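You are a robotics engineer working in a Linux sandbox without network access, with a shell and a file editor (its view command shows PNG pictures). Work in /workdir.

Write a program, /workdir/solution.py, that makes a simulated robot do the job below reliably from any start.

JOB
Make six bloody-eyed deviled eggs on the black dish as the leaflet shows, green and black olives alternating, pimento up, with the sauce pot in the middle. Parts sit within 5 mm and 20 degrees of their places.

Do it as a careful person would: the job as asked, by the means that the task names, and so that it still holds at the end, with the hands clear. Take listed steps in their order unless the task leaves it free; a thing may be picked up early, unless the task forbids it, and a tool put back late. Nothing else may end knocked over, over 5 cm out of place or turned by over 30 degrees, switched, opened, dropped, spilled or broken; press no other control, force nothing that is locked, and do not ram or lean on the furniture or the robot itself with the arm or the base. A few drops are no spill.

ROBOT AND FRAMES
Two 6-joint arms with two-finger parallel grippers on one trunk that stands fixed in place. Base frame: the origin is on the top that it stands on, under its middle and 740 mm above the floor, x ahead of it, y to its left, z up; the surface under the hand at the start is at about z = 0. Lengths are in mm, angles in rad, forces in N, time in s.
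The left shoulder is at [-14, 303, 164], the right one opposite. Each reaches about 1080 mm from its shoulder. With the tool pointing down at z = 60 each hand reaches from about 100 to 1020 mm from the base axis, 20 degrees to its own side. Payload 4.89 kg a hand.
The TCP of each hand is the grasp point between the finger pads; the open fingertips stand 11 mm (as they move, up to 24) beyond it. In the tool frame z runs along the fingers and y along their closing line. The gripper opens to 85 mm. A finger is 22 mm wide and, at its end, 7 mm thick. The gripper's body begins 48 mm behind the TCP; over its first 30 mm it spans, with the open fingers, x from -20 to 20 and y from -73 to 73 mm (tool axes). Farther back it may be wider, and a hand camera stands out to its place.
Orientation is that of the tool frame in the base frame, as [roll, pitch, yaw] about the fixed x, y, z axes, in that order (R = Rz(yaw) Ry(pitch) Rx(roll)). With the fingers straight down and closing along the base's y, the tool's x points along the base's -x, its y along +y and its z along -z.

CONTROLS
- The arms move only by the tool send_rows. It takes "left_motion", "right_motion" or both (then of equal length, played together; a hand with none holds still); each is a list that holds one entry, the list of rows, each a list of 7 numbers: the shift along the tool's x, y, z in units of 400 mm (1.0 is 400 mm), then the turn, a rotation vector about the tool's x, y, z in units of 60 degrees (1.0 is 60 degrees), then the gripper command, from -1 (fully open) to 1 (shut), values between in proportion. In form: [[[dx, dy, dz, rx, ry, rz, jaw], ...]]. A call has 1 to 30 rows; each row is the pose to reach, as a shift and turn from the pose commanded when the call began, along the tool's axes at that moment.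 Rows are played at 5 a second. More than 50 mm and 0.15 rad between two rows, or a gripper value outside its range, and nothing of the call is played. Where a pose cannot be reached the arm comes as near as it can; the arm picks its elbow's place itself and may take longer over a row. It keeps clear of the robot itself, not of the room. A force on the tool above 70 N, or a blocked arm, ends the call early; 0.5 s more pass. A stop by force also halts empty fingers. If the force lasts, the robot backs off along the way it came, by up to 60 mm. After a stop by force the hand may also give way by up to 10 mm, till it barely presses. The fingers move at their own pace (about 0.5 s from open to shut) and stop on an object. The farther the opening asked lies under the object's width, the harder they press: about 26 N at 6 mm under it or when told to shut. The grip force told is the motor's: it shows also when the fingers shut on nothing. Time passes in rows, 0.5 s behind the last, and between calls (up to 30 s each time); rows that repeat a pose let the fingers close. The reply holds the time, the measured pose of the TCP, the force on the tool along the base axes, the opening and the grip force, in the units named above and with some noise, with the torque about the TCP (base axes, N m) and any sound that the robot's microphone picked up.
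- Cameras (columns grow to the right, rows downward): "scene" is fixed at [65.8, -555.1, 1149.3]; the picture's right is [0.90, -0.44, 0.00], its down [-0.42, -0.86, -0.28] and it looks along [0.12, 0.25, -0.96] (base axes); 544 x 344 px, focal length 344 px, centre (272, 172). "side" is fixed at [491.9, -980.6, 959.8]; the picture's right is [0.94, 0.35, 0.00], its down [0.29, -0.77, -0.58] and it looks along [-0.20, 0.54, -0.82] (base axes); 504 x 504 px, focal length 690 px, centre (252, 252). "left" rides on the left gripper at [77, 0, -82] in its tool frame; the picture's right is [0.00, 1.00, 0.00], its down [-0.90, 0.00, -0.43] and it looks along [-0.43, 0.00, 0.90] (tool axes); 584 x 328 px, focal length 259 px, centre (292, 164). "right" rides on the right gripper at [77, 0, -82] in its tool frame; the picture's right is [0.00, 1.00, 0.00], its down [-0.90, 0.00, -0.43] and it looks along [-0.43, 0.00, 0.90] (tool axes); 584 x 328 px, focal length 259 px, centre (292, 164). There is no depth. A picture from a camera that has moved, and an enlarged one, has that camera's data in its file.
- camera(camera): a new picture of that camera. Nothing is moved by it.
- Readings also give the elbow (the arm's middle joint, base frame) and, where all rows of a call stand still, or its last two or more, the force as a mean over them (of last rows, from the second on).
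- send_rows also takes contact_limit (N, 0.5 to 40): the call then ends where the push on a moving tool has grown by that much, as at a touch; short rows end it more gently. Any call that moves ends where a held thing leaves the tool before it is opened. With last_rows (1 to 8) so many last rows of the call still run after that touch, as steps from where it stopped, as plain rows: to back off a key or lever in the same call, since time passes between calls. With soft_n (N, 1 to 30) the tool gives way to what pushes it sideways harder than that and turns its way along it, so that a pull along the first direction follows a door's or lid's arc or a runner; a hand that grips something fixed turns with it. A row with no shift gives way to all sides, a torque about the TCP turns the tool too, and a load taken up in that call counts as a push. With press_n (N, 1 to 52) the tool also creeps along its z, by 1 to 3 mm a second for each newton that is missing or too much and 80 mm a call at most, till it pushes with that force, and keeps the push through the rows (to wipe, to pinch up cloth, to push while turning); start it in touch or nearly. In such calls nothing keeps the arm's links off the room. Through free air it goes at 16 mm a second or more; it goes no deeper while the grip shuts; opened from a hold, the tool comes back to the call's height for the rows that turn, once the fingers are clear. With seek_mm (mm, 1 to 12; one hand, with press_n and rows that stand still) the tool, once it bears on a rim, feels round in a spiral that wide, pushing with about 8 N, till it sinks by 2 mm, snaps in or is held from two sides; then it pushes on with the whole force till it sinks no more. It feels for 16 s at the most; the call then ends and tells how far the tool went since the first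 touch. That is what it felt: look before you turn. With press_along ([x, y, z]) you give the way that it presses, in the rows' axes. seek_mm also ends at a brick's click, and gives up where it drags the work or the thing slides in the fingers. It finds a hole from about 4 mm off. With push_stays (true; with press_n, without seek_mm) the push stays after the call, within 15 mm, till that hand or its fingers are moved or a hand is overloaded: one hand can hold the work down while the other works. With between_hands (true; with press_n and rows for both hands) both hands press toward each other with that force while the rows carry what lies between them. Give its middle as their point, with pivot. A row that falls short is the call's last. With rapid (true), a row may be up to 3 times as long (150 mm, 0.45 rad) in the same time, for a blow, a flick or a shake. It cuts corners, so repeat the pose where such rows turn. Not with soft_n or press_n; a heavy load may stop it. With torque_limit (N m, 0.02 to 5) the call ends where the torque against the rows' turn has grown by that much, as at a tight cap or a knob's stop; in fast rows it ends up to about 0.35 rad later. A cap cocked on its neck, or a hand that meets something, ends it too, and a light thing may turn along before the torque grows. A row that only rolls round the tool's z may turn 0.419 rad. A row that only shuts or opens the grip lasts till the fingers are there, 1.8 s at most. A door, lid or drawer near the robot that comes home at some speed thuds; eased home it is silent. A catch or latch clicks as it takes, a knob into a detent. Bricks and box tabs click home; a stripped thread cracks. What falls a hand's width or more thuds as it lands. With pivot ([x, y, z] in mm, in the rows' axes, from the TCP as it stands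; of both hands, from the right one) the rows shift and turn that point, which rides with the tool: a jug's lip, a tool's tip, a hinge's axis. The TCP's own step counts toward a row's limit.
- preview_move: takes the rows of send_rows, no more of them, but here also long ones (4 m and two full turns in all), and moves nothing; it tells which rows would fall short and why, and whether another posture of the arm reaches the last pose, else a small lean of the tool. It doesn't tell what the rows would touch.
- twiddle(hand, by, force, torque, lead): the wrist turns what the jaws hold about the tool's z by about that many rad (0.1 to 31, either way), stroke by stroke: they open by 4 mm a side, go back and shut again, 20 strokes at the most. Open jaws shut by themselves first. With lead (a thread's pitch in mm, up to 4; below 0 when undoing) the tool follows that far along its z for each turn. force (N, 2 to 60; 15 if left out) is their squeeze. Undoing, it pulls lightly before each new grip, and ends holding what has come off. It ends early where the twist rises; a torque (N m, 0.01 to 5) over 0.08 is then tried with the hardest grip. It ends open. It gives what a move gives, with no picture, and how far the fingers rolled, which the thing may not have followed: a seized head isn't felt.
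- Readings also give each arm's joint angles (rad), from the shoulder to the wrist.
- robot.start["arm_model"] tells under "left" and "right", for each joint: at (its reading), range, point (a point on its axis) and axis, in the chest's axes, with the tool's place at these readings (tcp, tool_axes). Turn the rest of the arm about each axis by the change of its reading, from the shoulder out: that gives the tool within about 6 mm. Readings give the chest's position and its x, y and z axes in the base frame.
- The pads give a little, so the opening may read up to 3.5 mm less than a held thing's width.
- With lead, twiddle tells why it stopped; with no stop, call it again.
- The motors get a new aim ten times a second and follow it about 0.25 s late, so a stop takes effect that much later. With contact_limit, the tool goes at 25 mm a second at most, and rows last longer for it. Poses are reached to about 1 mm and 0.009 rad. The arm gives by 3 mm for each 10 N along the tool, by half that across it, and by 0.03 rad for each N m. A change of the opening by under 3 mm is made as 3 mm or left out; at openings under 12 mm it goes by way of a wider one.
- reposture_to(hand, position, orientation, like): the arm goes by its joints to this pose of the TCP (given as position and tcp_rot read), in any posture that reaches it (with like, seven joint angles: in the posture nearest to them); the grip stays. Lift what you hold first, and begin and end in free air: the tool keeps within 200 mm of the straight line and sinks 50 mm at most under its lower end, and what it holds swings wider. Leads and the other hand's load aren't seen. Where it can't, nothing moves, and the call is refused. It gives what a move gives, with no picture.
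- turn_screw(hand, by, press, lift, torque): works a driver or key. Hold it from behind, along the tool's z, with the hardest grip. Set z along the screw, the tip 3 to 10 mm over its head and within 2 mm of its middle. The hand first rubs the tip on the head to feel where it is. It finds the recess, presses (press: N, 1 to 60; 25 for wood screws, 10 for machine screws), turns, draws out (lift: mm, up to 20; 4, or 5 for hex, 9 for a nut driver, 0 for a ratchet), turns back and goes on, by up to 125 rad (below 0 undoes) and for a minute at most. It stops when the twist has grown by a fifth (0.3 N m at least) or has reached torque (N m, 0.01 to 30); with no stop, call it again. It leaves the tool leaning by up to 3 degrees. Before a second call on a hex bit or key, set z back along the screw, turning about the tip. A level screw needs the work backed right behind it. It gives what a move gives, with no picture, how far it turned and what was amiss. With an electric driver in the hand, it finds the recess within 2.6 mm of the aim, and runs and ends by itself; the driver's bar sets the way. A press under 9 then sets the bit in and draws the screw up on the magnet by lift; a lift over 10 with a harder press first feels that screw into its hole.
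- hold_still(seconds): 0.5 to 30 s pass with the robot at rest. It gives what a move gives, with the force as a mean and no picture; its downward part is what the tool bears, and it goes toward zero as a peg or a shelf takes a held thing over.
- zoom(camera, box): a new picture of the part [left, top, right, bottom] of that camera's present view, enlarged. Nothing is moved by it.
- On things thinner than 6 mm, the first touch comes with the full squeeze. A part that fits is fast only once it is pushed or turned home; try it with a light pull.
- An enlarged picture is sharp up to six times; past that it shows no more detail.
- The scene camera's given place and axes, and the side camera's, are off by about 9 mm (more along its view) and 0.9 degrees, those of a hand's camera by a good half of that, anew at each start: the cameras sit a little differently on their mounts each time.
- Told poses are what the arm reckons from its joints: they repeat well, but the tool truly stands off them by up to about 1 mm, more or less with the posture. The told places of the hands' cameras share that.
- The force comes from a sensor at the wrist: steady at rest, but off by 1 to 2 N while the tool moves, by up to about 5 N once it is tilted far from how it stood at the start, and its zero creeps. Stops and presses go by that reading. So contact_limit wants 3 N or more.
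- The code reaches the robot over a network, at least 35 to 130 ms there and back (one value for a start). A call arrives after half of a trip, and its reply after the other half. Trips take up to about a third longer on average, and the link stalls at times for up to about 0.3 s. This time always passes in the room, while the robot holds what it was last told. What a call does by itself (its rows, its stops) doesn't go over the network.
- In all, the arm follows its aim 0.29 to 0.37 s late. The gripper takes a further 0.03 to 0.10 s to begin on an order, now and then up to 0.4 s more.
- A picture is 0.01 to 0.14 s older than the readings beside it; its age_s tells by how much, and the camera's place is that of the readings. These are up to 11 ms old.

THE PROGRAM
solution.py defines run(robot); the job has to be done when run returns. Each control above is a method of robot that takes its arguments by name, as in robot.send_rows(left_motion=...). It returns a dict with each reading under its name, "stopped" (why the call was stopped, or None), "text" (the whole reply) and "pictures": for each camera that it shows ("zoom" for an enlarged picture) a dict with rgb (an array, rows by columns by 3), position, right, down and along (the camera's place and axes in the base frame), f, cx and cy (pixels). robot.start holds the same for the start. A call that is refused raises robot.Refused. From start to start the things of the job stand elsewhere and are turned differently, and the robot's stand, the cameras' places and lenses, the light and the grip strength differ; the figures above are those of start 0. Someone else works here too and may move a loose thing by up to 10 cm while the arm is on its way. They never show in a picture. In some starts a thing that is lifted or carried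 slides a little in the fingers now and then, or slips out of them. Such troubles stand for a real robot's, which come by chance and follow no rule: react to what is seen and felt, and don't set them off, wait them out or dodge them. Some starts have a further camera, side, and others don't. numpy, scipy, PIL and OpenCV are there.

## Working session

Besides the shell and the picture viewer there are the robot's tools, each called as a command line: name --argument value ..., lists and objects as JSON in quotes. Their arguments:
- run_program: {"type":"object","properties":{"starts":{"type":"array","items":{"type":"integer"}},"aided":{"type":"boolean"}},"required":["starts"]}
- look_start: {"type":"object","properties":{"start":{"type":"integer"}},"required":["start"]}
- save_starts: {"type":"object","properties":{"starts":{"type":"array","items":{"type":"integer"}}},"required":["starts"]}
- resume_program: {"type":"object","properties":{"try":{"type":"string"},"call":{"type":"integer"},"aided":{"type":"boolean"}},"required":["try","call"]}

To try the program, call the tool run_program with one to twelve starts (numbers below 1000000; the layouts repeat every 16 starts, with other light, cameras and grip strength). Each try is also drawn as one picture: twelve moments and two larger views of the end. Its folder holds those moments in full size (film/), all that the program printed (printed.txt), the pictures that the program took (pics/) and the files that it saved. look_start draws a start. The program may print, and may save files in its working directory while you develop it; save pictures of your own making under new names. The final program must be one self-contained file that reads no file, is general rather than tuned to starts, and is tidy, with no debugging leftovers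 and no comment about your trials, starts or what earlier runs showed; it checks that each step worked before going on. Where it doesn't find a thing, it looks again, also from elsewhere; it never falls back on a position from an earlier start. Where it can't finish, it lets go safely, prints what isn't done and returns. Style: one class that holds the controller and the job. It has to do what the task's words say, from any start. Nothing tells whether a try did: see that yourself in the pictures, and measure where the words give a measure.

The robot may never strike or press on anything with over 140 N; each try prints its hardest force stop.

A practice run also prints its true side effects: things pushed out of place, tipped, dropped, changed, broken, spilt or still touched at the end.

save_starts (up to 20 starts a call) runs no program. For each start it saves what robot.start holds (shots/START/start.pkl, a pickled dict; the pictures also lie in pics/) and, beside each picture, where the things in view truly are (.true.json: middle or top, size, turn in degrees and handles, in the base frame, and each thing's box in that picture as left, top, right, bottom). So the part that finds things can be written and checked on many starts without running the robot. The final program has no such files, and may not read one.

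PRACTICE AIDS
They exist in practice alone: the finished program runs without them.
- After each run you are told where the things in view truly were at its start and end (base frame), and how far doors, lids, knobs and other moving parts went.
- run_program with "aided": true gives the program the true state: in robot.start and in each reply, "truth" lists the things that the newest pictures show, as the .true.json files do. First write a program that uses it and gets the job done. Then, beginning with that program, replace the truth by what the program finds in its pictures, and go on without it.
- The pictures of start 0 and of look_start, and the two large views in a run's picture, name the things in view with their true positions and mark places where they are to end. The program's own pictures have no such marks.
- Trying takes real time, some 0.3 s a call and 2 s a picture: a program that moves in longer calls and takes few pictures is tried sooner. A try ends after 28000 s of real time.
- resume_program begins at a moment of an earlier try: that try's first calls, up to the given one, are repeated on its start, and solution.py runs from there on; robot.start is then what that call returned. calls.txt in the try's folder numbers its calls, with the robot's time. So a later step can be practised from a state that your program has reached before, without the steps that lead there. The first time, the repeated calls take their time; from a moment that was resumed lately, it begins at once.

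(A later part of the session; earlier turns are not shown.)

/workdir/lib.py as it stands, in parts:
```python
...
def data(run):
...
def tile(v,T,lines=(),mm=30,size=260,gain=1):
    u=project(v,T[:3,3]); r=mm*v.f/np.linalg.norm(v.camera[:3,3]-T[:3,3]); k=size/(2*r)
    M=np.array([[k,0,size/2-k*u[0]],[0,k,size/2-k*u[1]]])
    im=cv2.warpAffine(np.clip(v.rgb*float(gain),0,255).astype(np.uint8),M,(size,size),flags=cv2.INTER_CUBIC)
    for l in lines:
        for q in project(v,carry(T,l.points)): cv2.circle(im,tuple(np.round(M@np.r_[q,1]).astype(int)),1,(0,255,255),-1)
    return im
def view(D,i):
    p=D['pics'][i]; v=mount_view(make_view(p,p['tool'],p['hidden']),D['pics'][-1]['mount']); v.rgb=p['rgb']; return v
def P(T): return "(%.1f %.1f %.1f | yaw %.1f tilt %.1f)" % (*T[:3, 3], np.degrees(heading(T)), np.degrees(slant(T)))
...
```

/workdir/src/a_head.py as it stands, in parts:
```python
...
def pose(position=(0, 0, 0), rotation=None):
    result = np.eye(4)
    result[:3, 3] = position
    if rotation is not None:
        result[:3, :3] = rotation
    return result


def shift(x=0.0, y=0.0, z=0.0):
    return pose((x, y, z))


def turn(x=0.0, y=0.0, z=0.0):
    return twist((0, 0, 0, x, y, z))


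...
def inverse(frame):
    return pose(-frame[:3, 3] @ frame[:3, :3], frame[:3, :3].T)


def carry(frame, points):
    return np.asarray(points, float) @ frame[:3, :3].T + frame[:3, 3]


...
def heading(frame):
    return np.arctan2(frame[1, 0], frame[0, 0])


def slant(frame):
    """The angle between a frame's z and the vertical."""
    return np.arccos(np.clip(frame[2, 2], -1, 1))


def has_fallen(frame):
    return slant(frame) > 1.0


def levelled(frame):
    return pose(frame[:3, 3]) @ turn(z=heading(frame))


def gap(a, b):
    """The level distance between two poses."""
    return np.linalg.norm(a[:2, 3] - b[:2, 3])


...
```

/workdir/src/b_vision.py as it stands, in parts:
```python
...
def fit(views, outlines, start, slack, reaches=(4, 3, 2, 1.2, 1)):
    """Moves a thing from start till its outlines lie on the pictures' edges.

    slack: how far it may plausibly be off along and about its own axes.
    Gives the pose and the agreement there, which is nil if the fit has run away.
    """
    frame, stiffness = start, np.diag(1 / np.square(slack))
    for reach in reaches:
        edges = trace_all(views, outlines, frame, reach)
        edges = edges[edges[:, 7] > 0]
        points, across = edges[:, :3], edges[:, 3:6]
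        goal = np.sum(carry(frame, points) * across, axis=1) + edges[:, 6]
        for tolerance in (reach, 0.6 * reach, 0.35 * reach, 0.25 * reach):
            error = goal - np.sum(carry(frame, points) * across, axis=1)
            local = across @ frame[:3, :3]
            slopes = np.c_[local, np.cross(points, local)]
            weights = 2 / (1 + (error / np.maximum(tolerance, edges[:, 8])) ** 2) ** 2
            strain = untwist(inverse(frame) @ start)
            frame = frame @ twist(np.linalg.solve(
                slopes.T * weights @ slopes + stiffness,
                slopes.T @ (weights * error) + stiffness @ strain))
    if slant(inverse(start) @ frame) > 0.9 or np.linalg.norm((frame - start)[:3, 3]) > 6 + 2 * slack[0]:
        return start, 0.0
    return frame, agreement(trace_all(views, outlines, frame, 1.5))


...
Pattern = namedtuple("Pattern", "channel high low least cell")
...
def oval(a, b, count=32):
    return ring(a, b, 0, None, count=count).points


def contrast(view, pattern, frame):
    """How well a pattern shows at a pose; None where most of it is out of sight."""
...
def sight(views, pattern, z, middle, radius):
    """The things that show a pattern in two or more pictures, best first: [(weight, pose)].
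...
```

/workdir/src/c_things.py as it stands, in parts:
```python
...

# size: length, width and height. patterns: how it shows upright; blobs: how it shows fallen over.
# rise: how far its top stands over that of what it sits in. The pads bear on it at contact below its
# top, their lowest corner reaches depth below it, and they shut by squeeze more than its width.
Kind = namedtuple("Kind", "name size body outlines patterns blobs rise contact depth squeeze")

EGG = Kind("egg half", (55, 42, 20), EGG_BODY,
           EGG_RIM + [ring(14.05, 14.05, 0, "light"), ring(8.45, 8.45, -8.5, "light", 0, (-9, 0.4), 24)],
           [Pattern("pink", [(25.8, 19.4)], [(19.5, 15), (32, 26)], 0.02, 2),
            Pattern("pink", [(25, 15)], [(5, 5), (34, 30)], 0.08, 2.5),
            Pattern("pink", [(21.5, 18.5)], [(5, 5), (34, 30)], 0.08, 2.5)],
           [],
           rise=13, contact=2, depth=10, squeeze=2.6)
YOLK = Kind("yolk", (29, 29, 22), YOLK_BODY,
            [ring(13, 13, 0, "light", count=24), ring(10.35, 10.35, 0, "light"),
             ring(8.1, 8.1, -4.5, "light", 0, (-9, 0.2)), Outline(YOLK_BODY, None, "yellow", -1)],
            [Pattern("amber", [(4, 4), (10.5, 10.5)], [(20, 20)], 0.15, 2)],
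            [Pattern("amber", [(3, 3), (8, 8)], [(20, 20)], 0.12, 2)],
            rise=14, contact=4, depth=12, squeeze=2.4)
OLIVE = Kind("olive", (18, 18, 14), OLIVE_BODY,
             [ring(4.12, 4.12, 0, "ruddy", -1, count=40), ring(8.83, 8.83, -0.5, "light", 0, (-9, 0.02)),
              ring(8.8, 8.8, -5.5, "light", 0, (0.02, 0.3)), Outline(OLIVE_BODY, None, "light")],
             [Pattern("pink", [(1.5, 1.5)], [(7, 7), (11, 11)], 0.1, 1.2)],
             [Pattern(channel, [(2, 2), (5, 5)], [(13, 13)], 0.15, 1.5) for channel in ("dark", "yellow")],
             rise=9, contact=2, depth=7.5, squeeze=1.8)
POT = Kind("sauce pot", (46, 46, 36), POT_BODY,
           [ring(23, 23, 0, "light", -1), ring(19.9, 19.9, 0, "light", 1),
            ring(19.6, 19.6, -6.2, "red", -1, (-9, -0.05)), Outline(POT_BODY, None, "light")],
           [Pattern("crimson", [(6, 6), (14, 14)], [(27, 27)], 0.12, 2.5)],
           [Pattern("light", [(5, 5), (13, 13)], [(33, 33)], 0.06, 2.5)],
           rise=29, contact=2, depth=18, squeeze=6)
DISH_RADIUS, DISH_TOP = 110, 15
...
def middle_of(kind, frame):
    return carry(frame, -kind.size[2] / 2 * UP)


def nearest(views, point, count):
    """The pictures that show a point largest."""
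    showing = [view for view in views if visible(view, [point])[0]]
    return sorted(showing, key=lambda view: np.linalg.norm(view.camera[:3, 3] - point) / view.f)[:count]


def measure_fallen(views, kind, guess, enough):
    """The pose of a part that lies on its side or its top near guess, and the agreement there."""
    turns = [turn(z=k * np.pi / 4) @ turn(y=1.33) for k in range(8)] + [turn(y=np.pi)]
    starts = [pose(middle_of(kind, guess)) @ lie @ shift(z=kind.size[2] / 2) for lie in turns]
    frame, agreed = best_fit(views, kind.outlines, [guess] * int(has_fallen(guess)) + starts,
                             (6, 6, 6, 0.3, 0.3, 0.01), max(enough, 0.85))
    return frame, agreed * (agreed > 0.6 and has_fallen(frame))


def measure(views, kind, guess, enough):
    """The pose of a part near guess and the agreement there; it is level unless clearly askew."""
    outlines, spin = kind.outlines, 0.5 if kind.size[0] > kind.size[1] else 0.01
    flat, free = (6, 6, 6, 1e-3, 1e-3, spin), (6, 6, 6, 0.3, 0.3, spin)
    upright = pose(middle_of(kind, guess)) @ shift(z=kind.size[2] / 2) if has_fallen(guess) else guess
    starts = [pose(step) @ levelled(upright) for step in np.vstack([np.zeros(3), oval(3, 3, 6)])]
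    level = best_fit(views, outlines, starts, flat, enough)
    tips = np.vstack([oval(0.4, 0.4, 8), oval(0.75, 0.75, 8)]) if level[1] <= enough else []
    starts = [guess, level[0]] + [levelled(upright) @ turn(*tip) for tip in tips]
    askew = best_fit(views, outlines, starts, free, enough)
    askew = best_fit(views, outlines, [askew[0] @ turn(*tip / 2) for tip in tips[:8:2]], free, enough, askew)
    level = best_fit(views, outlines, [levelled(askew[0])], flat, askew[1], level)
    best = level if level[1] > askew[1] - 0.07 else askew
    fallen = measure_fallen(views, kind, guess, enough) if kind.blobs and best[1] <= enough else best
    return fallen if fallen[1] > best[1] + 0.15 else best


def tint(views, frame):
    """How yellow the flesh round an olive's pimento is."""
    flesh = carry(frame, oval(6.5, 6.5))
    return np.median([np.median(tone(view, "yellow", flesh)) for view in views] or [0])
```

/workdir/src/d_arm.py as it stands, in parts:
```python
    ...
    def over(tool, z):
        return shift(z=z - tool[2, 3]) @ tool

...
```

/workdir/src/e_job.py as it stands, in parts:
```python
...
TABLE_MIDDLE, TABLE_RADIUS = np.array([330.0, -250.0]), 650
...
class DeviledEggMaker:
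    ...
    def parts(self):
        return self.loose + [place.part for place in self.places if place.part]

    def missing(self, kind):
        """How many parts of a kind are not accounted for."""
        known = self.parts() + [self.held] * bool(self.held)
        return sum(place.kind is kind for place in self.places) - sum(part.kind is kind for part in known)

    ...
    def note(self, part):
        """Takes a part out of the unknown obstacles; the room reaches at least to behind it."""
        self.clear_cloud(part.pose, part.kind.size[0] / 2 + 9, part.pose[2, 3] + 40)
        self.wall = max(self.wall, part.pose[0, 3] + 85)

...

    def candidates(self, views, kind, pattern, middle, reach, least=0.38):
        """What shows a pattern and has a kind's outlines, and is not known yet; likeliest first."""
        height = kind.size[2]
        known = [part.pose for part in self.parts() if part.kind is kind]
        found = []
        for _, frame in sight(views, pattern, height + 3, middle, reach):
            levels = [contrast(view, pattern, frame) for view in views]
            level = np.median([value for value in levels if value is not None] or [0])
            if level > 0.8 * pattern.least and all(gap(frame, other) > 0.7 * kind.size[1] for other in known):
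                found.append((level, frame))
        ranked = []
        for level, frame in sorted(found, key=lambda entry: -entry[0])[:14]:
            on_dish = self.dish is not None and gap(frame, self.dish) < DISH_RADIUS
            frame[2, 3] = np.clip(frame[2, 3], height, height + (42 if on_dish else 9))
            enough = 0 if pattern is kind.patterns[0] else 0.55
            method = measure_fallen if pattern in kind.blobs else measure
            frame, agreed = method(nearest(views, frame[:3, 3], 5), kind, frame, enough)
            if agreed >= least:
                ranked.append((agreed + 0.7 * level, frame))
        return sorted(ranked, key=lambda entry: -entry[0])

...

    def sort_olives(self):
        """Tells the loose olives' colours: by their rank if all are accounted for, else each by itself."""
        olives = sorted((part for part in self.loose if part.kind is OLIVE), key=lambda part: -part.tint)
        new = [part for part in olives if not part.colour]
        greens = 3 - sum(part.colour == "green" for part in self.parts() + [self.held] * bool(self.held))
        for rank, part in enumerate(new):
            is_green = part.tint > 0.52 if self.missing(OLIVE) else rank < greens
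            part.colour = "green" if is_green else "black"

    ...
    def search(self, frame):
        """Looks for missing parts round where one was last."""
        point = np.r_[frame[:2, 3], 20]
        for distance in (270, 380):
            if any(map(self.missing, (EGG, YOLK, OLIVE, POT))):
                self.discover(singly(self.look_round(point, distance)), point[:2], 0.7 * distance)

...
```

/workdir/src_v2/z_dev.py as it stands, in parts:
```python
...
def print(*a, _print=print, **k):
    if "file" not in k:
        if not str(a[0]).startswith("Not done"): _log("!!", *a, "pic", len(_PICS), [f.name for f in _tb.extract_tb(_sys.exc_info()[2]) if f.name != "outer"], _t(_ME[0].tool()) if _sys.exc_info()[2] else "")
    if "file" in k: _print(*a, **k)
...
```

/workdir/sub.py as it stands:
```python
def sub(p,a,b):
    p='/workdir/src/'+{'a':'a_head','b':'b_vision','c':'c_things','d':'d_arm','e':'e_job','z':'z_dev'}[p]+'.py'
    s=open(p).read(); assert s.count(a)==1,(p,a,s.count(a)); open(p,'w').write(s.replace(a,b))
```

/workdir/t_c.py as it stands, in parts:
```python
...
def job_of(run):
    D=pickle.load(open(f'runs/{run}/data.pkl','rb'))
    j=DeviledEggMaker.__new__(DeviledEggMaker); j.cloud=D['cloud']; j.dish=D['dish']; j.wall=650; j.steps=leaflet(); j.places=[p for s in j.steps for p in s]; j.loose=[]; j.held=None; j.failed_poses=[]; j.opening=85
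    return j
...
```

```bash
cd /workdir; cat > show.sh <<'E'
#!/bin/bash
# show.sh run: the lines round troubles
grep -E "${2:-!!|SABOT|STOOD|searched|lose_sight|tilt [5-9][0-9]\.|tilt 1[0-9][0-9]\.[0-9]\) [01]|INSPECTED|END|Trace|Error|STOP}" runs/$1/log.txt | sed "s/'make', //; s/Setback: //; s/\.0\b//g; s/| yaw/y/g" | cut -c1-${3:-170}
E
chmod +x show.sh; ./show.sh 024_start6 | head -60; echo; ./show.sh 024_start14 | head -70
```

```text
[185.8]   lose_sight (90 -153.5 18.9 y 35 tilt 0) 0.22   TRUE ? pic 50
[185.8] !! the egg half is not where it was pic 50 ['fill', 'examine', 'lose_sight'] (138.8 -83.2 73.4 y 9 tilt 26)
[198] searched (90.1 -153.5 19.2 y 12 tilt 180) missing [0, 0, 0, 0] last [('egg half', '', '(46.2 -74.7 19.4 y 42 tilt 0)')] pic 54
[422.3] SABOTAGE yolk 1.35 0
[422.3] !! the yolk slipped out pic 107 ['fill', '_pick2', 'lose_hold'] (197 -587.7 76.7 y -137 tilt 51)
[429.6] searched (197 -587.7 76.7 y -137 tilt 51) missing [0, 0, 0, 0] last [('yolk', '', '(172.8 -596.9 18.7 y 136 tilt 74.1)')] pic 111
[436.9] examine yolk  (172.9 -600.9 18.3 y 143 tilt 66.4) 0.63   TRUE err [ 2.8  0.4 -3.1] yaw 167 tilt 50 yolk  pic 115
[445]   lose_sight (173 -601 18.3 y 153 tilt 66.4) 0.54   TRUE err [ 2.8  0.4 -3.1] yaw 167 tilt 50 yolk  pic 116
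[445] !! the yolk is not where it was pic 116 ['fill', '_pick2', 'pick', 'lose_sight'] (177.1 -601.7 78.2 y -10 tilt 18)
[451.6] searched (172.9 -600.9 18.3 y 166 tilt 114) missing [0, 0, 0, 0] last [('yolk', '', '(179.6 -602.6 26.3 y 0 tilt 0)')] pic 120
[458.4] examine yolk  (181 -603.9 10.8 y -180 tilt 166.4) 0.67   TRUE err [0.5 1.6 4.5] yaw 167 tilt 50 yolk  pic 124
[490] STOOD (210.9 -150.6 22.1 y 71 tilt 93.2) pic 125
[621.7] SABOTAGE yolk 1.35 20
[621.7] !! the yolk slipped out pic 154 ['fill', '_pick2', 'lose_hold'] (255.2 -651.8 93.7 y 32 tilt 77)
[628.5] searched (255.2 -651.8 93.7 y 32 tilt 77) missing [0, 0, 0, 0] last [('yolk', '', '(215.1 -677.6 25.1 y 0 tilt 0)')] pic 158
[635.4] examine yolk  (211.4 -675.2 10.2 y -173 tilt 138.1) 0.77   TRUE ? pic 162
[643]   lose_sight (211.4 -675 10.6 y -171 tilt 138.1) 0.67   TRUE ? pic 163
[643] !! the yolk is not where it was pic 163 ['fill', '_pick2', 'pick', 'lose_sight'] (212.3 -676.8 72.3 y -60 tilt 0)
[652] searched (211.4 -675.2 10.2 y -8 tilt 42) missing [0, 0, 0, 0] last [('yolk', '', '(214.3 -678.8 26.9 y -0 tilt 0)')] pic 167
[659.5] examine yolk  (214.3 -681.2 11.7 y -180 tilt 164.5) 0.79   TRUE ? pic 171
[666.1]   lose_sight (214.2 -681.2 11.7 y -175 tilt 164.5) 0.68   TRUE ? pic 172
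[666.1] !! the yolk is not where it was pic 172 ['fill', '_pick2', 'pick', 'lose_sight'] (214.5 -681.2 79.6 y -83 tilt 9)
[672.6] searched (214.3 -681.2 11.7 y -0 tilt 15) missing [0, 0, 0, 0] last [('yolk', '', '(214.2 -678.3 27 y -0 tilt 0)')] pic 176
[684.1] examine yolk  (212.9 -680.6 9.5 y 180 tilt 171.5) 0.66   TRUE ? pic 180
[693.1]   lose_sight (212.8 -680.4 9.3 y 175 tilt 171.5) 0.56   TRUE ? pic 181
[693.1] !! the yolk is not where it was pic 181 ['fill', '_pick2', 'pick', 'lose_sight'] (213.4 -680.6 78.8 y -108 tilt 9)
[699.9] searched (212.9 -680.6 9.5 y 0 tilt 9) missing [0, 0, 0, 0] last [('yolk', '', '(222.5 -678.7 18 y 1 tilt 67.8)')] pic 185
[711.9] examine yolk  (218.3 -155 24.4 y 18 tilt 72) 0.99   TRUE err [-0.6 -0.3 -0. ] yaw 17 tilt 70 yolk  pic 189
[739.9] STOOD (220.6 -58.4 31 y -12 tilt 11) pic 190
[786.9] examine yolk  (222 -679.6 18.1 y 2 tilt 65.9) 0.75   TRUE ? pic 206
[786.9]   lose_sight (222 -679.6 18.1 y 2 tilt 65.9) 0.75   TRUE ? pic 206
[786.9] !! the yolk cannot be gripped pic 206 ['fill', 'plan_grip', 'lose_sight'] (233.1 -610.7 92.4 y 16 tilt 0)
[797.4] searched (222 -679.6 18.1 y 3 tilt 114) missing [0, 0, 0, 0] last [('yolk', '', '(211.7 -680.7 23.9 y -0 tilt 0)')] pic 210
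[818.6]   lower short 6.3 STOP (197.8 -686.2 41.1 y -101 tilt 33) 40.3 0.1
[818.6] !! the fingers met something at the yolk pic 215 ['fill', '_pick2', 'pick', 'fail_at'] (197.8 -686.2 41.1 y -101 tilt 33)
[889.2] SABOTAGE olive 1.15 0
[889.2] !! the olive slipped out pic 228 ['fill', '_pick2', 'lose_hold'] (309.1 -537.8 71 y -167 tilt 47)
[899.5] searched (309.1 -537.8 71 y -167 tilt 47) missing [0, 0, 0, 0] last [('olive', 'green', '(267.4 -410.7 24.2 y -10 tilt 51.3)')] pic 232
[911.5] examine olive green (267.1 -412 28.4 y -27 tilt 79.6) 0.59   TRUE ? pic 236
[911.5]   lose_sight (267.1 -412 28.4 y -27 tilt 79.6) 0.59   TRUE ? pic 236
[911.5] !! the olive cannot be gripped pic 236 ['fill', 'plan_grip', 'lose_sight'] (272.6 -472.2 84.9 y -72 tilt 26)
[921.5] searched (267.1 -412 28.4 y 14 tilt 100) missing [0, 0, 0, 0] last [('olive', 'green', '(277.9 -278.2 28.5 y -1 tilt 48.3)')] pic 240
[931] examine olive green (279.3 -280 26.9 y -58 tilt 96.6) 0.70   TRUE ? pic 244
[931]   lose_sight (279.3 -280 26.9 y -58 tilt 96.6) 0.70   TRUE ? pic 244
[931] !! the olive cannot be gripped pic 244 ['fill', 'plan_grip', 'lose_sight'] (342.9 -334.4 82.9 y -87 tilt 26)
[940.8] searched (279.3 -280 26.9 y 45 tilt 83) missing [0, 0, 0, 0] last [('olive', 'green', '(211.2 -352.8 24 y 5 tilt 45.8)')] pic 248
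[952.4]   lose_sight (216 -351.6 31.2 y 12 tilt 75.1) 0.52   TRUE ? pic 252
[952.4] !! the olive is not where it was pic 252 ['fill', 'examine', 'lose_sight'] (280.8 -380.7 67.9 y -10 tilt 40)
[963.3] searched (211.2 -352.8 24 y -7 tilt 134) missing [0, 0, 0, 0] last [('olive', 'green', '(205.2 -351.6 27.8 y -6 tilt 44.7)')] pic 256
[972.7]   lose_sight (204.9 -351.3 28.3 y -9 tilt 48.4) 0.42   TRUE ? pic 260
[972.7] !! the olive is not where it was pic 260 ['fill', 'examine', 'lose_sight'] (254.4 -423.4 81.7 y -9 tilt 26)
[981.9] searched (205.2 -351.6 27.8 y 8 tilt 135) missing [0, 0, 0, 0] last [('olive', 'green', '(182.4 -321.6 27.9 y -1 tilt 41.4)')] pic 264
[991.3]   lose_sight (181.9 -321.6 27.9 y 15 tilt 81.9) 0.57   TRUE ? pic 268
[991.3] !! the olive is not where it was pic 268 ['fill', 'examine', 'lose_sight'] (245.6 -380.1 82 y 4 tilt 26)
[1000.2] searched (182.4 -321.6 27.9 y 1 tilt 139) missing [0, 0, 0, 0] last [('olive', 'green', '(337 -401.4 40.9 y -0 tilt 26.6)')] pic 272
[1009.2]   lose_sight (341.9 -397.5 30.4 y -50 tilt 87.1) 0.55   TRUE ? pic 276
[1009.2] !! the olive is not where it was pic 276 ['fill', 'examine', 'lose_sight'] (400.9 -460.1 95.5 y 4 tilt 26)
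[1017.6] searched (337 -401.4 40.9 y 0 tilt 153) missing [0, 0, 0, 0] last [('olive', 'green', '(298.4 -535.8 15.3 y 2 tilt 38.4)')] pic 280
[1027] examine olive green (298.2 -536.9 12.7 y -32 tilt 82.7) 1.00   TRUE err [-1.2 -0.5 -0.2] yaw 115 tilt 79 green pic 284
[1048.5] STOOD (293.7 -540.2 17.6 y 80 tilt 9.3) pic 285

[179] !! the fingers found no egg half pic 42 ['fill', '_pick2', 'pick', 'squeeze'] (282.9 -21.5 40.9 y 126 tilt 9)
[189.2]   lose_sight (279.2 -19.3 29.1 y 130 tilt 0) 0.09   TRUE ? pic 46
[189.2] !! the egg half is not where it was pic 46 ['fill', 'examine', 'lose_sight'] (219.2 2.8 103 y 95 tilt 0)
[198.7] searched (283.5 -21.2 28.3 y 126 tilt 180) missing [0, 0, 0, 0] last [('egg half', '', '(364.2 -65.4 28.6 y 128 tilt 0)')] pic 50
[478.9] SABOTAGE yolk 1.35 20
[478.9] !! the yolk slipped out pic 111 ['fill', '_pick2', 'lose_hold'] (231.7 -555.1 93.8 y 4 tilt 86)
[486] searched (231.7 -555.1 93.8 y 4 tilt 86) missing [0, 0, 0, 0] last [('yolk', '', '(213.5 -555.9 25.7 y 0 tilt 0)')] pic 115
[492.7] examine yolk  (221.6 -556 19.7 y 0 tilt 72.9) 0.95   TRUE err [-0.9  0.4 -0.5] yaw -68 tilt 70 yolk  pic 119
[521.8] STOOD (361.5 -141.3 30.6 y -19 tilt 0.1) pic 120
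[651.4] SABOTAGE yolk 1.35 0
[651.4] !! the yolk slipped out pic 149 ['fill', '_pick2', 'lose_hold'] (285.7 -612.2 73.2 y 31 tilt 78)
[661.3] searched (285.7 -612.2 73.2 y 31 tilt 78) missing [0, 0, 0, 0] last [('yolk', '', '(265.8 -618.6 23.1 y 0 tilt 0)')] pic 153
[668.2] examine yolk  (272.6 -612.3 19.4 y 45 tilt 72.2) 0.90   TRUE ? pic 157
[697.5] STOOD (276.6 -617.6 26.6 y -144 tilt 0.1) pic 158
[787.5] SABOTAGE olive 1.15 0
[787.5] !! the olive slipped out pic 179 ['fill', '_pick2', 'lose_hold'] (334.4 -514.8 68.5 y -61 tilt 75)
[797.3] searched (334.4 -514.8 68.5 y -61 tilt 75) missing [0, 0, 0, 0] last [('olive', 'green', '(328.8 -504.4 17.4 y 2 tilt 27.8)')] pic 183
[805.8] examine olive green (327.6 -502.9 13.5 y 27 tilt 80.3) 1.00   TRUE err [-0.7  0.2  0.4] yaw -148 tilt 79 green pic 187
[834.6] STOOD (323.3 -501 19.1 y -84 tilt 21.5) pic 188
[891.1] SABOTAGE olive 1.15 0
[891.1] !! the olive slipped out pic 201 ['fill', '_pick2', 'lose_hold'] (378.5 -543.1 69.5 y 62 tilt 66)
[900.9] searched (378.5 -543.1 69.5 y 62 tilt 66) missing [0, 0, 0, 0] last [('olive', 'green', '(303.7 -398.9 25.4 y -13 tilt 51.5)')] pic 205
[908.1]   lose_sight (305.1 -398.8 23 y -39 tilt 48) 0.48   TRUE ? pic 209
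[908.1] !! the olive is not where it was pic 209 ['fill', 'examine', 'lose_sight'] (298.3 -323 92.9 y 39 tilt 12)
[917.2] searched (303.7 -398.9 25.4 y 11 tilt 128) missing [0, 0, 0, 0] last [('olive', 'green', '(252.2 -302.6 27.5 y -5 tilt 37.6)')] pic 213
[926.7]   lose_sight (252.9 -301.2 18.7 y -42 tilt 91.1) 0.56   TRUE ? pic 217
[926.7] !! the olive is not where it was pic 217 ['fill', 'examine', 'lose_sight'] (257.9 -226.7 94.9 y 31 tilt 12)
[935.6] searched (252.2 -302.6 27.5 y 5 tilt 142) missing [0, 0, 0, 0] last [('olive', 'green', '(414 -277.1 16.5 y 1 tilt 19.5)')] pic 221
[944.5]   lose_sight (419.2 -273.3 23.3 y -39 tilt 73.6) 0.51   TRUE ? pic 225
[944.5] !! the olive is not where it was pic 225 ['fill', 'examine', 'lose_sight'] (430.9 -202.5 83.9 y 22 tilt 11)
[952.8] searched (414 -277.1 16.5 y -1 tilt 160) missing [0, 0, 0, 0] last [('olive', 'green', '(332.6 -277.6 29.8 y 8 tilt 48.7)')] pic 229
[961]   lose_sight (329.1 -277.6 23.7 y 17 tilt 85.4) 0.57   TRUE ? pic 233
[961] !! the olive is not where it was pic 233 ['fill', 'examine', 'lose_sight'] (342.5 -202.4 97.5 y 27 tilt 11)
[970.2] searched (332.6 -277.6 29.8 y -10 tilt 131) missing [0, 0, 0, 0] last [('olive', 'green', '(341.3 -384.7 25.7 y 6 tilt 51.4)')] pic 237
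[980.3]   lose_sight (343.7 -386 19.7 y -15 tilt 87.3) 0.52   TRUE ? pic 241
[980.3] !! the olive is not where it was pic 241 ['fill', 'examine', 'lose_sight'] (363.5 -319.6 100.2 y 7 tilt 0)
[988.4] searched (341.3 -384.7 25.7 y -4 tilt 129) missing [0, 0, 0, 0] last [('olive', 'green', '(306.8 -243.3 24.9 y 6 tilt 47.5)')] pic 245
[998]   lose_sight (309 -245.3 19.3 y 71 tilt 84.4) 0.53   TRUE ? pic 249
[998] !! the olive is not where it was pic 249 ['fill', 'examine', 'lose_sight'] (335.5 -180.6 99.5 y 1 tilt 0)
[1007.1] searched (306.8 -243.3 24.9 y -4 tilt 133) missing [0, 0, 0, 0] last [('olive', 'green', '(369.4 -372.5 25.6 y -9 tilt 44.3)')] pic 253
[1016.3]   lose_sight (370.7 -373.4 22.7 y -50 tilt 103.2) 0.56   TRUE ? pic 257
[1016.3] !! the olive is not where it was pic 257 ['fill', 'examine', 'lose_sight'] (408.5 -430.2 100.4 y 8 tilt 0)
[1025.2] searched (369.4 -372.5 25.6 y 9 tilt 136) missing [0, 0, 0, 0] last [('olive', 'green', '(287.9 -283.7 21.4 y -10 tilt 50.2)')] pic 261
[1034.2]   lose_sight (287.3 -285.3 29.2 y -52 tilt 85) 0.53   TRUE ? pic 265
[1034.2] !! the olive is not where it was pic 265 ['fill', 'examine', 'lose_sight'] (347.9 -274.1 83.4 y -3 tilt 26)
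[1042.7] searched (287.9 -283.7 21.4 y 8 tilt 130) missing [0, 0, 0, 0] last [('olive', 'green', '(316.9 -415.9 27.8 y -6 tilt 36.1)')] pic 269
[1051.8]   lose_sight (317.5 -414.4 27.9 y -23 tilt 80.7) 0.55   TRUE ? pic 273
[1051.8] !! the olive is not where it was pic 273 ['fill', 'examine', 'lose_sight'] (347.3 -478.4 102.3 y 1 tilt 0)
[1060.8] searched (316.9 -415.9 27.8 y 5 tilt 144) missing [0, 0, 0, 0] last [('olive', 'green', '(305.7 -250.5 27.1 y 8 tilt 42.2)')] pic 277
[1069.6] examine olive green (306.5 -250.9 20 y -118 tilt 99.8) 0.58   TRUE ? pic 281
[1069.6]   lose_sight (306.5 -250.9 20 y -118 tilt 99.8) 0.58   TRUE ? pic 281
[1069.6] !! the olive cannot be gripped pic 281 ['fill', 'plan_grip', 'lose_sight'] (335.7 -188.2 101.6 y 0 tilt 0)
[1079.1] searched (306.5 -250.9 20 y 2 tilt 80) missing [0, 0, 0, 0] last [('olive', 'green', '(330.4 -230.9 29.1 y -7 tilt 39.4)')] pic 285
[1087.5] examine olive green (329.2 -231 29.1 y -10 tilt 75.2) 0.59   TRUE ? pic 289
[1087.5]   lose_sight (329.2 -231 29.1 y -10 tilt 75.2) 0.59   TRUE ? pic 289
[1087.5] !! the olive cannot be gripped pic 289 ['fill', 'plan_grip', 'lose_sight'] (359.7 -168.1 104.1 y 0 tilt 0)
[1097] searched (329.2 -231 29.1 y 49 tilt 105) missing [0, 0, 0, 0] last [('olive', 'green', '(337.8 -274.5 24.4 y 9 tilt 44)')] pic 293
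[1105.1]   lose_sight (337.5 -274.1 22.4 y 29 tilt 73) 0.50   TRUE ? pic 297
[1105.1] !! the olive is not where it was pic 297 ['fill', 'examine', 'lose_sight'] (374.6 -215.8 99.3 y -7 tilt 0)
[1113.7] searched (337.8 -274.5 24.4 y -9 tilt 136) missing [0, 0, 0, 0] last [('olive', 'green', '(347.8 -257.7 15 y -0 tilt 38.6)')] pic 301
[1122.1]   lose_sight (346.6 -256.6 17.2 y 1 tilt 55.4) 0.53   TRUE ? pic 305
[1122.1] !! the olive is not where it was pic 305 ['fill', 'examine', 'lose_sight'] (382.8 -198.2 89.5 y -5 tilt 0)
[1131.3] searched (347.8 -257.7 15 y 0 tilt 141) missing [0, 0, 0, 0] last [('olive', 'green', '(245.3 -374.6 25.8 y -4 tilt 32.9)')] pic 309
[1139.5] examine olive green (243.7 -373.3 29.2 y -38 tilt 77.3) 0.66   TRUE ? pic 313
[1139.5]   lose_sight (243.7 -373.3 29.2 y -38 tilt 77.3) 0.66   TRUE ? pic 313
[1139.5] !! the olive cannot be gripped pic 313 ['fill', 'plan_grip', 'lose_sight'] (264.5 -449.5 92.6 y -21 tilt 11)
[1148.8] searched (243.7 -373.3 29.2 y 27 tilt 103) missing [0, 0, 0, 0] last [('olive', 'green', '(329.7 -367.2 24.2 y -5 tilt 48.3)')] pic 317
[1157.6]   lose_sight (327.9 -367.5 24.8 y -10 tilt 77.3) 0.55   TRUE ? pic 321
[1157.6] !! the olive is not where it was pic 321 ['fill', 'examine', 'lose_sight'] (345.1 -441.8 92 y -23 tilt 12)
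[1166.6] searched (329.7 -367.2 24.2 y 7 tilt 132) missing [0, 0, 0, 0] last [('olive', 'green', '(371.7 -550.9 15 y 1 tilt 32)')] pic 325
```

```bash
cd /workdir; cat > t_p.py <<'E'
from lib import *
from PIL import Image
D=data('024_start6'); rows=[]
for ids,c in (((111,112,113,114,115),(181,-603,18)),((158,159,160,161,162),(213,-679,18)),((167,168,169,170,171),(213,-679,18)),((202,203,204,205,206),(213,-679,18))):
    rows.append(np.hstack([tile(view(D,i),shift(*c),(),28,230) for i in ids]))
Image.fromarray(np.vstack(rows)).save('view/a.png')
E
python t_p.py
```

```text
(no output)
```

View /workdir/view/a.png

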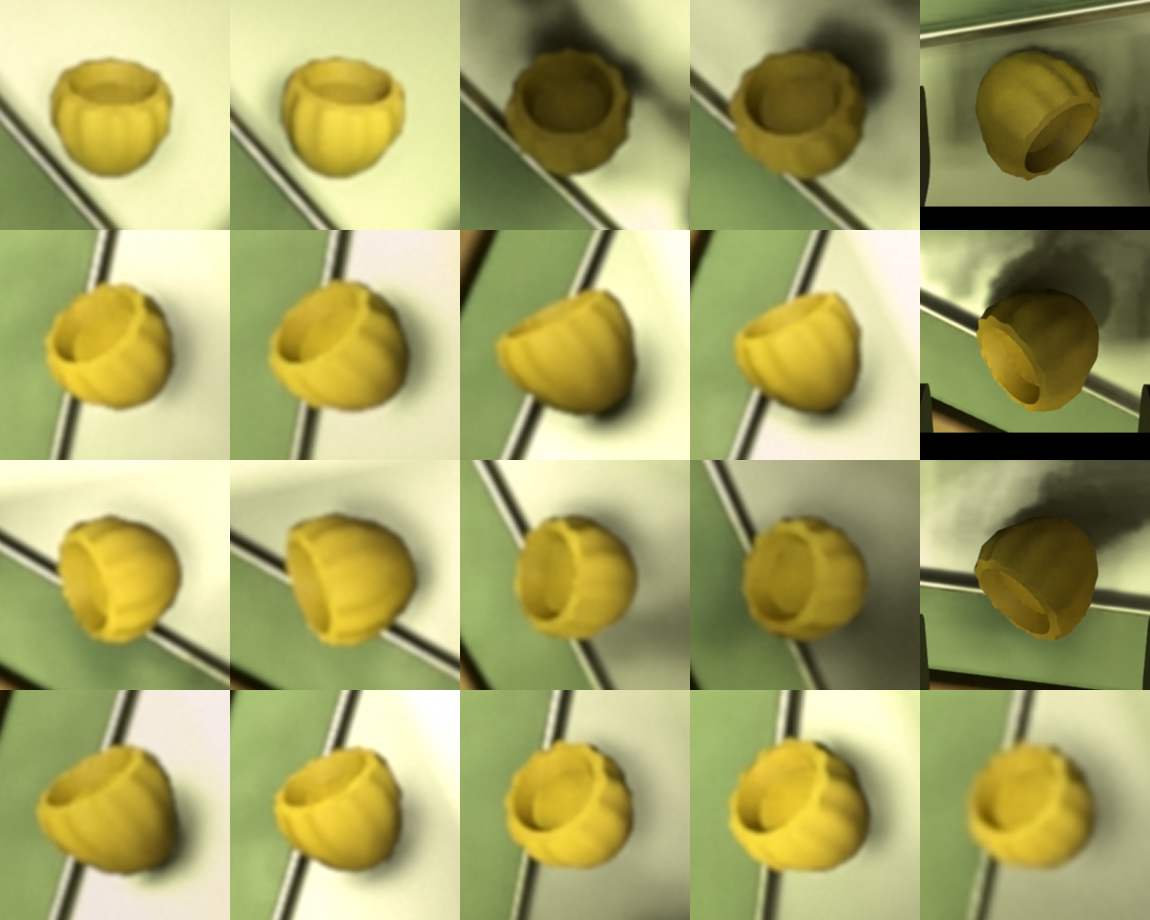

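```bash
cd /workdir; python - <<'E'
from sub import sub
sub('a','return slant(frame) > 1.0','return slant(frame) > 0.6')
sub('b','''    if slant(inverse(start) @ frame) > 0.9 or np.linalg.norm((frame - start)[:3, 3]) > 6 + 2 * slack[0]:
''','''    if 1.7 < slant(frame) < 3.1 or np.linalg.norm((frame - start)[:3, 3]) > 6 + 2 * slack[0]:
''')
sub('b','which is nil if the fit has run away.','which is nil if the fit has run away or nothing can lie so.')
s=open('src/c_things.py').read()
a=s.index('def measure_fallen('); b=s.index('def tint(')
s=s[:a]+'''def measure(views, kind, guess, enough):
    """The pose of a part near guess and the agreement there; it is level unless clearly not.

    Ever less likely ways to lie are tried till one agrees well enough.
    """
    spin, half = 0.5 if kind is EGG else 0.01, shift(z=kind.size[2] / 2)
    flat, free = (6, 6, 6, 1e-3, 1e-3, spin), (6, 6, 6, 0.3, 0.3, spin)
    middle = pose(middle_of(kind, guess)) @ turn(z=heading(guess))
    attempt = functools.partial(best_fit, views, kind.outlines)
    starts = [pose(step) @ middle @ half for step in np.vstack([np.zeros(3), oval(3, 3, 6)])]
    level = attempt(starts, flat, enough)
    askew = attempt([guess, level[0]], free, enough)
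    if level[1] <= enough:
        tips = np.vstack([oval(tip, tip, 8) for tip in ((0.4, 0.75) if kind is EGG else (0.4, 0.85, 1.33))])
        askew = attempt([middle @ turn(*tip) @ half for tip in tips], free, enough, askew)
        askew = attempt([askew[0] @ turn(*tip / 2) for tip in tips[:8:2]], free, enough, askew)
        askew = attempt([middle @ turn(y=np.pi) @ half] * (kind is not EGG), flat, enough, askew)
    level = attempt([levelled(askew[0])], flat, askew[1], level)
    return level if level[1] > askew[1] - 0.07 * (1 + has_fallen(askew[0])) else askew


'''+s[b:]
s=s.replace('patterns: how it shows upright; blobs: how it shows fallen over.','patterns: how it shows upright, then how it shows otherwise.')
s=s.replace('outlines patterns blobs rise','outlines patterns rise')
s=s.replace('''0.08, 2.5)],
           [],
''','''0.08, 2.5)],
''')
s=s.replace('''0.15, 2)],
            [Pattern("amber"''','''0.15, 2),
             Pattern("amber"''')
s=s.replace('''0.1, 1.2)],
             [Pattern(channel, [(2, 2), (5, 5)], [(13, 13)], 0.15, 1.5) for channel in ("dark", "yellow")],''','''0.1, 1.2),
              Pattern("dark", [(2, 2), (5, 5)], [(13, 13)], 0.15, 1.5),
              Pattern("yellow", [(2, 2), (5, 5)], [(13, 13)], 0.15, 1.5)],''')
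s=s.replace('''0.12, 2.5)],
           [Pattern("light"''','''0.12, 2.5),
            Pattern("light"''')
open('src/c_things.py','w').write(s)
E
cat > t_p.py <<'E'
from t_c import *
import re
for run in ('024_start6','024_start14'):
  D=data(run); n=0
  for l in open(f'runs/{run}/log.txt'):
    m=re.search(r'examine (yolk|olive|sauce pot|egg half) +\w* *\((\S+) (\S+) (\S+) \| yaw (\S+) tilt (\S+)\) (\S+)(.*)pic (\d+)',l)
    if not m or float(m[6])<20: continue
    kind={'yolk':YOLK,'olive':OLIVE,'sauce pot':POT}[m[1]]; i=int(m[9]); vs=[view(D,k) for k in range(i-4,i)]
    g=shift(float(m[2]),float(m[3]),max(float(m[4]),kind.size[2]+4))
    t=time.time(); f,a=measure(vs,kind,g,0.85); print(run,i,m[1],'was',m[6],m[7],'now',P(f),'%.2f'%a,'%.1fs'%(time.time()-t),m[8][-28:],flush=True)
E
python t_p.py
```

```text
024_start6 115 yolk was 66.4 0.63 now (184.9 -598.0 23.0 | yaw -13.7 tilt 50.9) 0.79 2.2s .1] yaw 167.0 tilt 50 yolk  
024_start6 124 yolk was 166.4 0.67 now (185.3 -598.0 23.2 | yaw -13.4 tilt 51.2) 0.71 2.9s .5] yaw 167.0 tilt 50 yolk  
024_start6 162 yolk was 138.1 0.77 now (209.4 -684.1 22.9 | yaw -25.2 tilt 50.5) 0.84 2.2s    TRUE ? 
024_start6 171 yolk was 164.5 0.79 now (209.1 -683.9 23.9 | yaw -13.7 tilt 51.7) 0.85 2.8s    TRUE ? 
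024_start6 180 yolk was 171.5 0.66 now (208.9 -684.2 22.2 | yaw -12.9 tilt 50.4) 0.82 3.2s    TRUE ? 
024_start6 189 yolk was 72.0 0.99 now (218.3 -155.0 24.3 | yaw 16.8 tilt 72.1) 0.98 0.7s 0. ] yaw 17.0 tilt 70 yolk  
024_start6 206 yolk was 65.9 0.75 now (209.5 -684.0 23.3 | yaw -13.0 tilt 50.6) 0.83 3.0s    TRUE ? 
024_start6 214 yolk was 48.6 0.76 now (213.7 -679.4 11.4 | yaw 180.0 tilt 180.0) 0.87 3.2s    TRUE ? 
024_start6 219 yolk was 48.2 0.69 now (219.8 -679.9 20.4 | yaw 1.1 tilt 56.2) 0.67 2.5s    TRUE ? 
024_start6 236 olive was 79.6 0.59 now (258.3 -415.9 28.1 | yaw -3.9 tilt 64.7) 0.58 2.7s    TRUE ? 
024_start6 244 olive was 96.6 0.70 now (269.4 -287.1 20.1 | yaw -28.9 tilt 65.5) 0.57 2.7s    TRUE ? 
024_start6 284 olive was 82.7 1.00 now (298.2 -536.9 12.7 | yaw -50.2 tilt 82.5) 1.00 0.6s .2] yaw 115.0 tilt 79 green 
024_start6 306 olive was 79.0 1.00 now (343.7 -600.1 13.5 | yaw 35.2 tilt 78.9) 1.00 0.6s 1] yaw -130.0 tilt 79 green 
024_start6 368 olive was 89.4 0.59 now (182.7 -321.1 28.8 | yaw 11.1 tilt 73.5) 0.59 2.7s 7.1] yaw -68.0 tilt 2 green 
024_start6 376 olive was 86.1 0.62 now (335.7 -329.5 26.7 | yaw -155.0 tilt 90.7) 0.63 2.7s    TRUE ? Traceback (most recent call last):
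  File "/workdir/t_p.py", line 8, in <module>
    kind={'yolk':YOLK,'olive':OLIVE,'sauce pot':POT}[m[1]]; i=int(m[9]); vs=[view(D,k) for k in range(i-4,i)]
         ~~~~~~~~~~~~~~~~~~~~~~~~~~~~~~~~~~~~~~~~~~~^^^^^^
KeyError: 'egg half'
```

```bash
cd /workdir; python - <<'E'
from sub import sub
sub('c','''        askew = attempt([middle @ turn(y=np.pi) @ half] * (kind is not EGG), flat, enough, askew)
''','''        over = attempt([middle @ turn(y=np.pi) @ half], flat, enough)
        askew = over if over[1] > askew[1] + 0.15 else askew
''')
s=open('src/e_job.py').read()
a=s.index('    def candidates('); b=s.index('    def sort_olives(')
s=s[:a]+'''    def is_taken(self, kind, frame):
        """Whether a part at a pose would be a known one again, or would stick in another."""
        for part in self.parts():
            x, y, z = carry(inverse(part.pose), middle_of(kind, frame))
            length, width, height = part.kind.size
            margin = 0.6 * kind.size[2]
            top = height if part.kind is kind else 0
            if np.hypot(x / (length + margin), y / (width + margin)) < 0.5 and -height - 5 < z < top:
                return True
        return False

    def candidates(self, views, kind, patterns, middle, reach):
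        """The free places where one of the patterns shows, plainest first: [(contrast, pose)]."""
        height, found = kind.size[2], []
        for pattern in patterns:
            for _, frame in sight(views, pattern, height + 3, middle, reach):
                levels = [contrast(view, pattern, frame) for view in views]
                level = np.median([value for value in levels if value is not None] or [0])
                on_dish = self.dish is not None and gap(frame, self.dish) < DISH_RADIUS
                frame[2, 3] = np.clip(frame[2, 3], height + 7 * on_dish, height + (42 if on_dish else 9))
                if level > 0.8 * pattern.least and not self.is_taken(kind, frame):
                    found.append((level, frame))
        found.sort(key=lambda entry: -entry[0])
        return [entry for k, entry in enumerate(found)
                if all(gap(entry[1], other) > 0.5 * height for _, other in found[:k])][:14]

    def discover(self, views, middle, reach, least, anchor=None):
        """Adds the missing parts that the pictures show: first plain ones, then after a closer study."""
        for kind, plain in itertools.product(KINDS, (True, False)):
            if not self.missing(kind):
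                continue
            ranked = []
            for level, frame in self.candidates(views, kind, kind.patterns[:1 if plain else None], middle, reach):
                frame, agreed = measure(nearest(views, frame[:3, 3], 5), kind, frame, 0 if plain else 0.8)
                agreed -= 0.2 * any(gap(frame, other) < 15 for other in self.mirages)
                if agreed > least and not (plain and has_fallen(frame)):
                    ranked.append((agreed + 0.7 * plain * level, frame))
            for _, frame in sorted(ranked, key=lambda entry: -entry[0]):
                if self.missing(kind) and not self.is_taken(kind, frame):
                    self.loose.append(SimpleNamespace(
                        kind=kind, pose=frame, anchor=frame if anchor is None else anchor, colour="",
                        tint=tint(nearest(views, frame[:3, 3], 8), frame)))
                    self.note(self.loose[-1])
        self.sort_olives()

'''+s[b:]
open('src/e_job.py','w').write(s)
E
cat > t_p.py <<'E'
from t_c import *
import re,os
# agreement of plain candidates in first surveys: true versus false
seen=set()
for run in sorted(os.listdir('runs'))[::-1]:
    if not os.path.exists(f'runs/{run}/pics.pkl') or run.split('start')[1] in seen or run<'016': continue
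    D=data(run)
    if D.get('dish') is None: continue
    seen.add(run.split('start')[1])
    n=next(i for i,p in enumerate(D['pics']) if p['by'][-1]=='find_dish')
    vs=[view(D,i) for i in range(n)]; j=job_of(run); out=[]
    for kind,k in ((EGG,6),(YOLK,6),(OLIVE,6),(POT,1)):
        R=[]
        for level,f in j.candidates(vs,kind,kind.patterns[:1],TABLE_MIDDLE,TABLE_RADIUS):
            f,a=measure(nearest(vs,f[:3,3],5),kind,f,0); R.append((a+.7*level,a,slant(f)))
        R.sort(reverse=True); out.append('%s min %.2f next %s'%(kind.name[:3],min(r[1] for r in R[:k]),'%.2f'%max([r[1] for r in R[k:]]) if R[k:] else len(R)))
    print(run,' | '.join(out),flush=True)
E
python t_p.py
```

```text
024_start6 egg min 0.58 next 6 | yol min 0.86 next 0.39 | oli min 0.91 next 0.41 | sau min 0.56 next 0.21
024_start14 egg min 0.64 next 5 | yol min 0.91 next 0.39 | oli min 0.88 next 0.45 | sau min 0.65 next 0.15
023_start7 egg min 0.64 next 5 | yol min 0.85 next 0.41 | oli min 0.89 next 0.46 | sau min 0.75 next 0.19
023_start0 egg min 0.62 next 6 | yol min 0.92 next 0.46 | oli min 0.95 next 0.49 | sau min 0.70 next 0.20
022_start9 egg min 0.54 next 6 | yol min 0.88 next 0.38 | oli min 0.92 next 0.48 | sau min 0.54 next 0.17
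022_start8 egg min 0.63 next 6 | yol min 0.92 next 0.45 | oli min 0.91 next 0.45 | sau min 0.77 next 0.17
022_start2 egg min 0.61 next 5 | yol min 0.91 next 0.39 | oli min 0.93 next 0.49 | sau min 0.70 next 0.20
022_start13 egg min 0.62 next 6 | yol min 0.80 next 0.42 | oli min 0.97 next 0.54 | sau min 0.65 next 0.20
018_start3 egg min 0.66 next 6 | yol min 0.88 next 0.37 | oli min 0.97 next 0.58 | sau min 0.81 next 0.19
018_start12 egg min 0.50 next 6 | yol min 0.91 next 0.36 | oli min 0.87 next 0.47 | sau min 0.53 next 0.19
018_start10 egg min 0.61 next 5 | yol min 0.92 next 0.45 | oli min 0.93 next 0.45 | sau min 0.70 next 0.17
016_start4 egg min 0.60 next 6 | yol min 0.82 next 0.48 | oli min 0.82 next 0.47 | sau min 0.68 next 0.21
016_start1 egg min 0.63 next 5 | yol min 0.89 next 0.49 | oli min 0.90 next 0.48 | sau min 0.60 next 0.14
```

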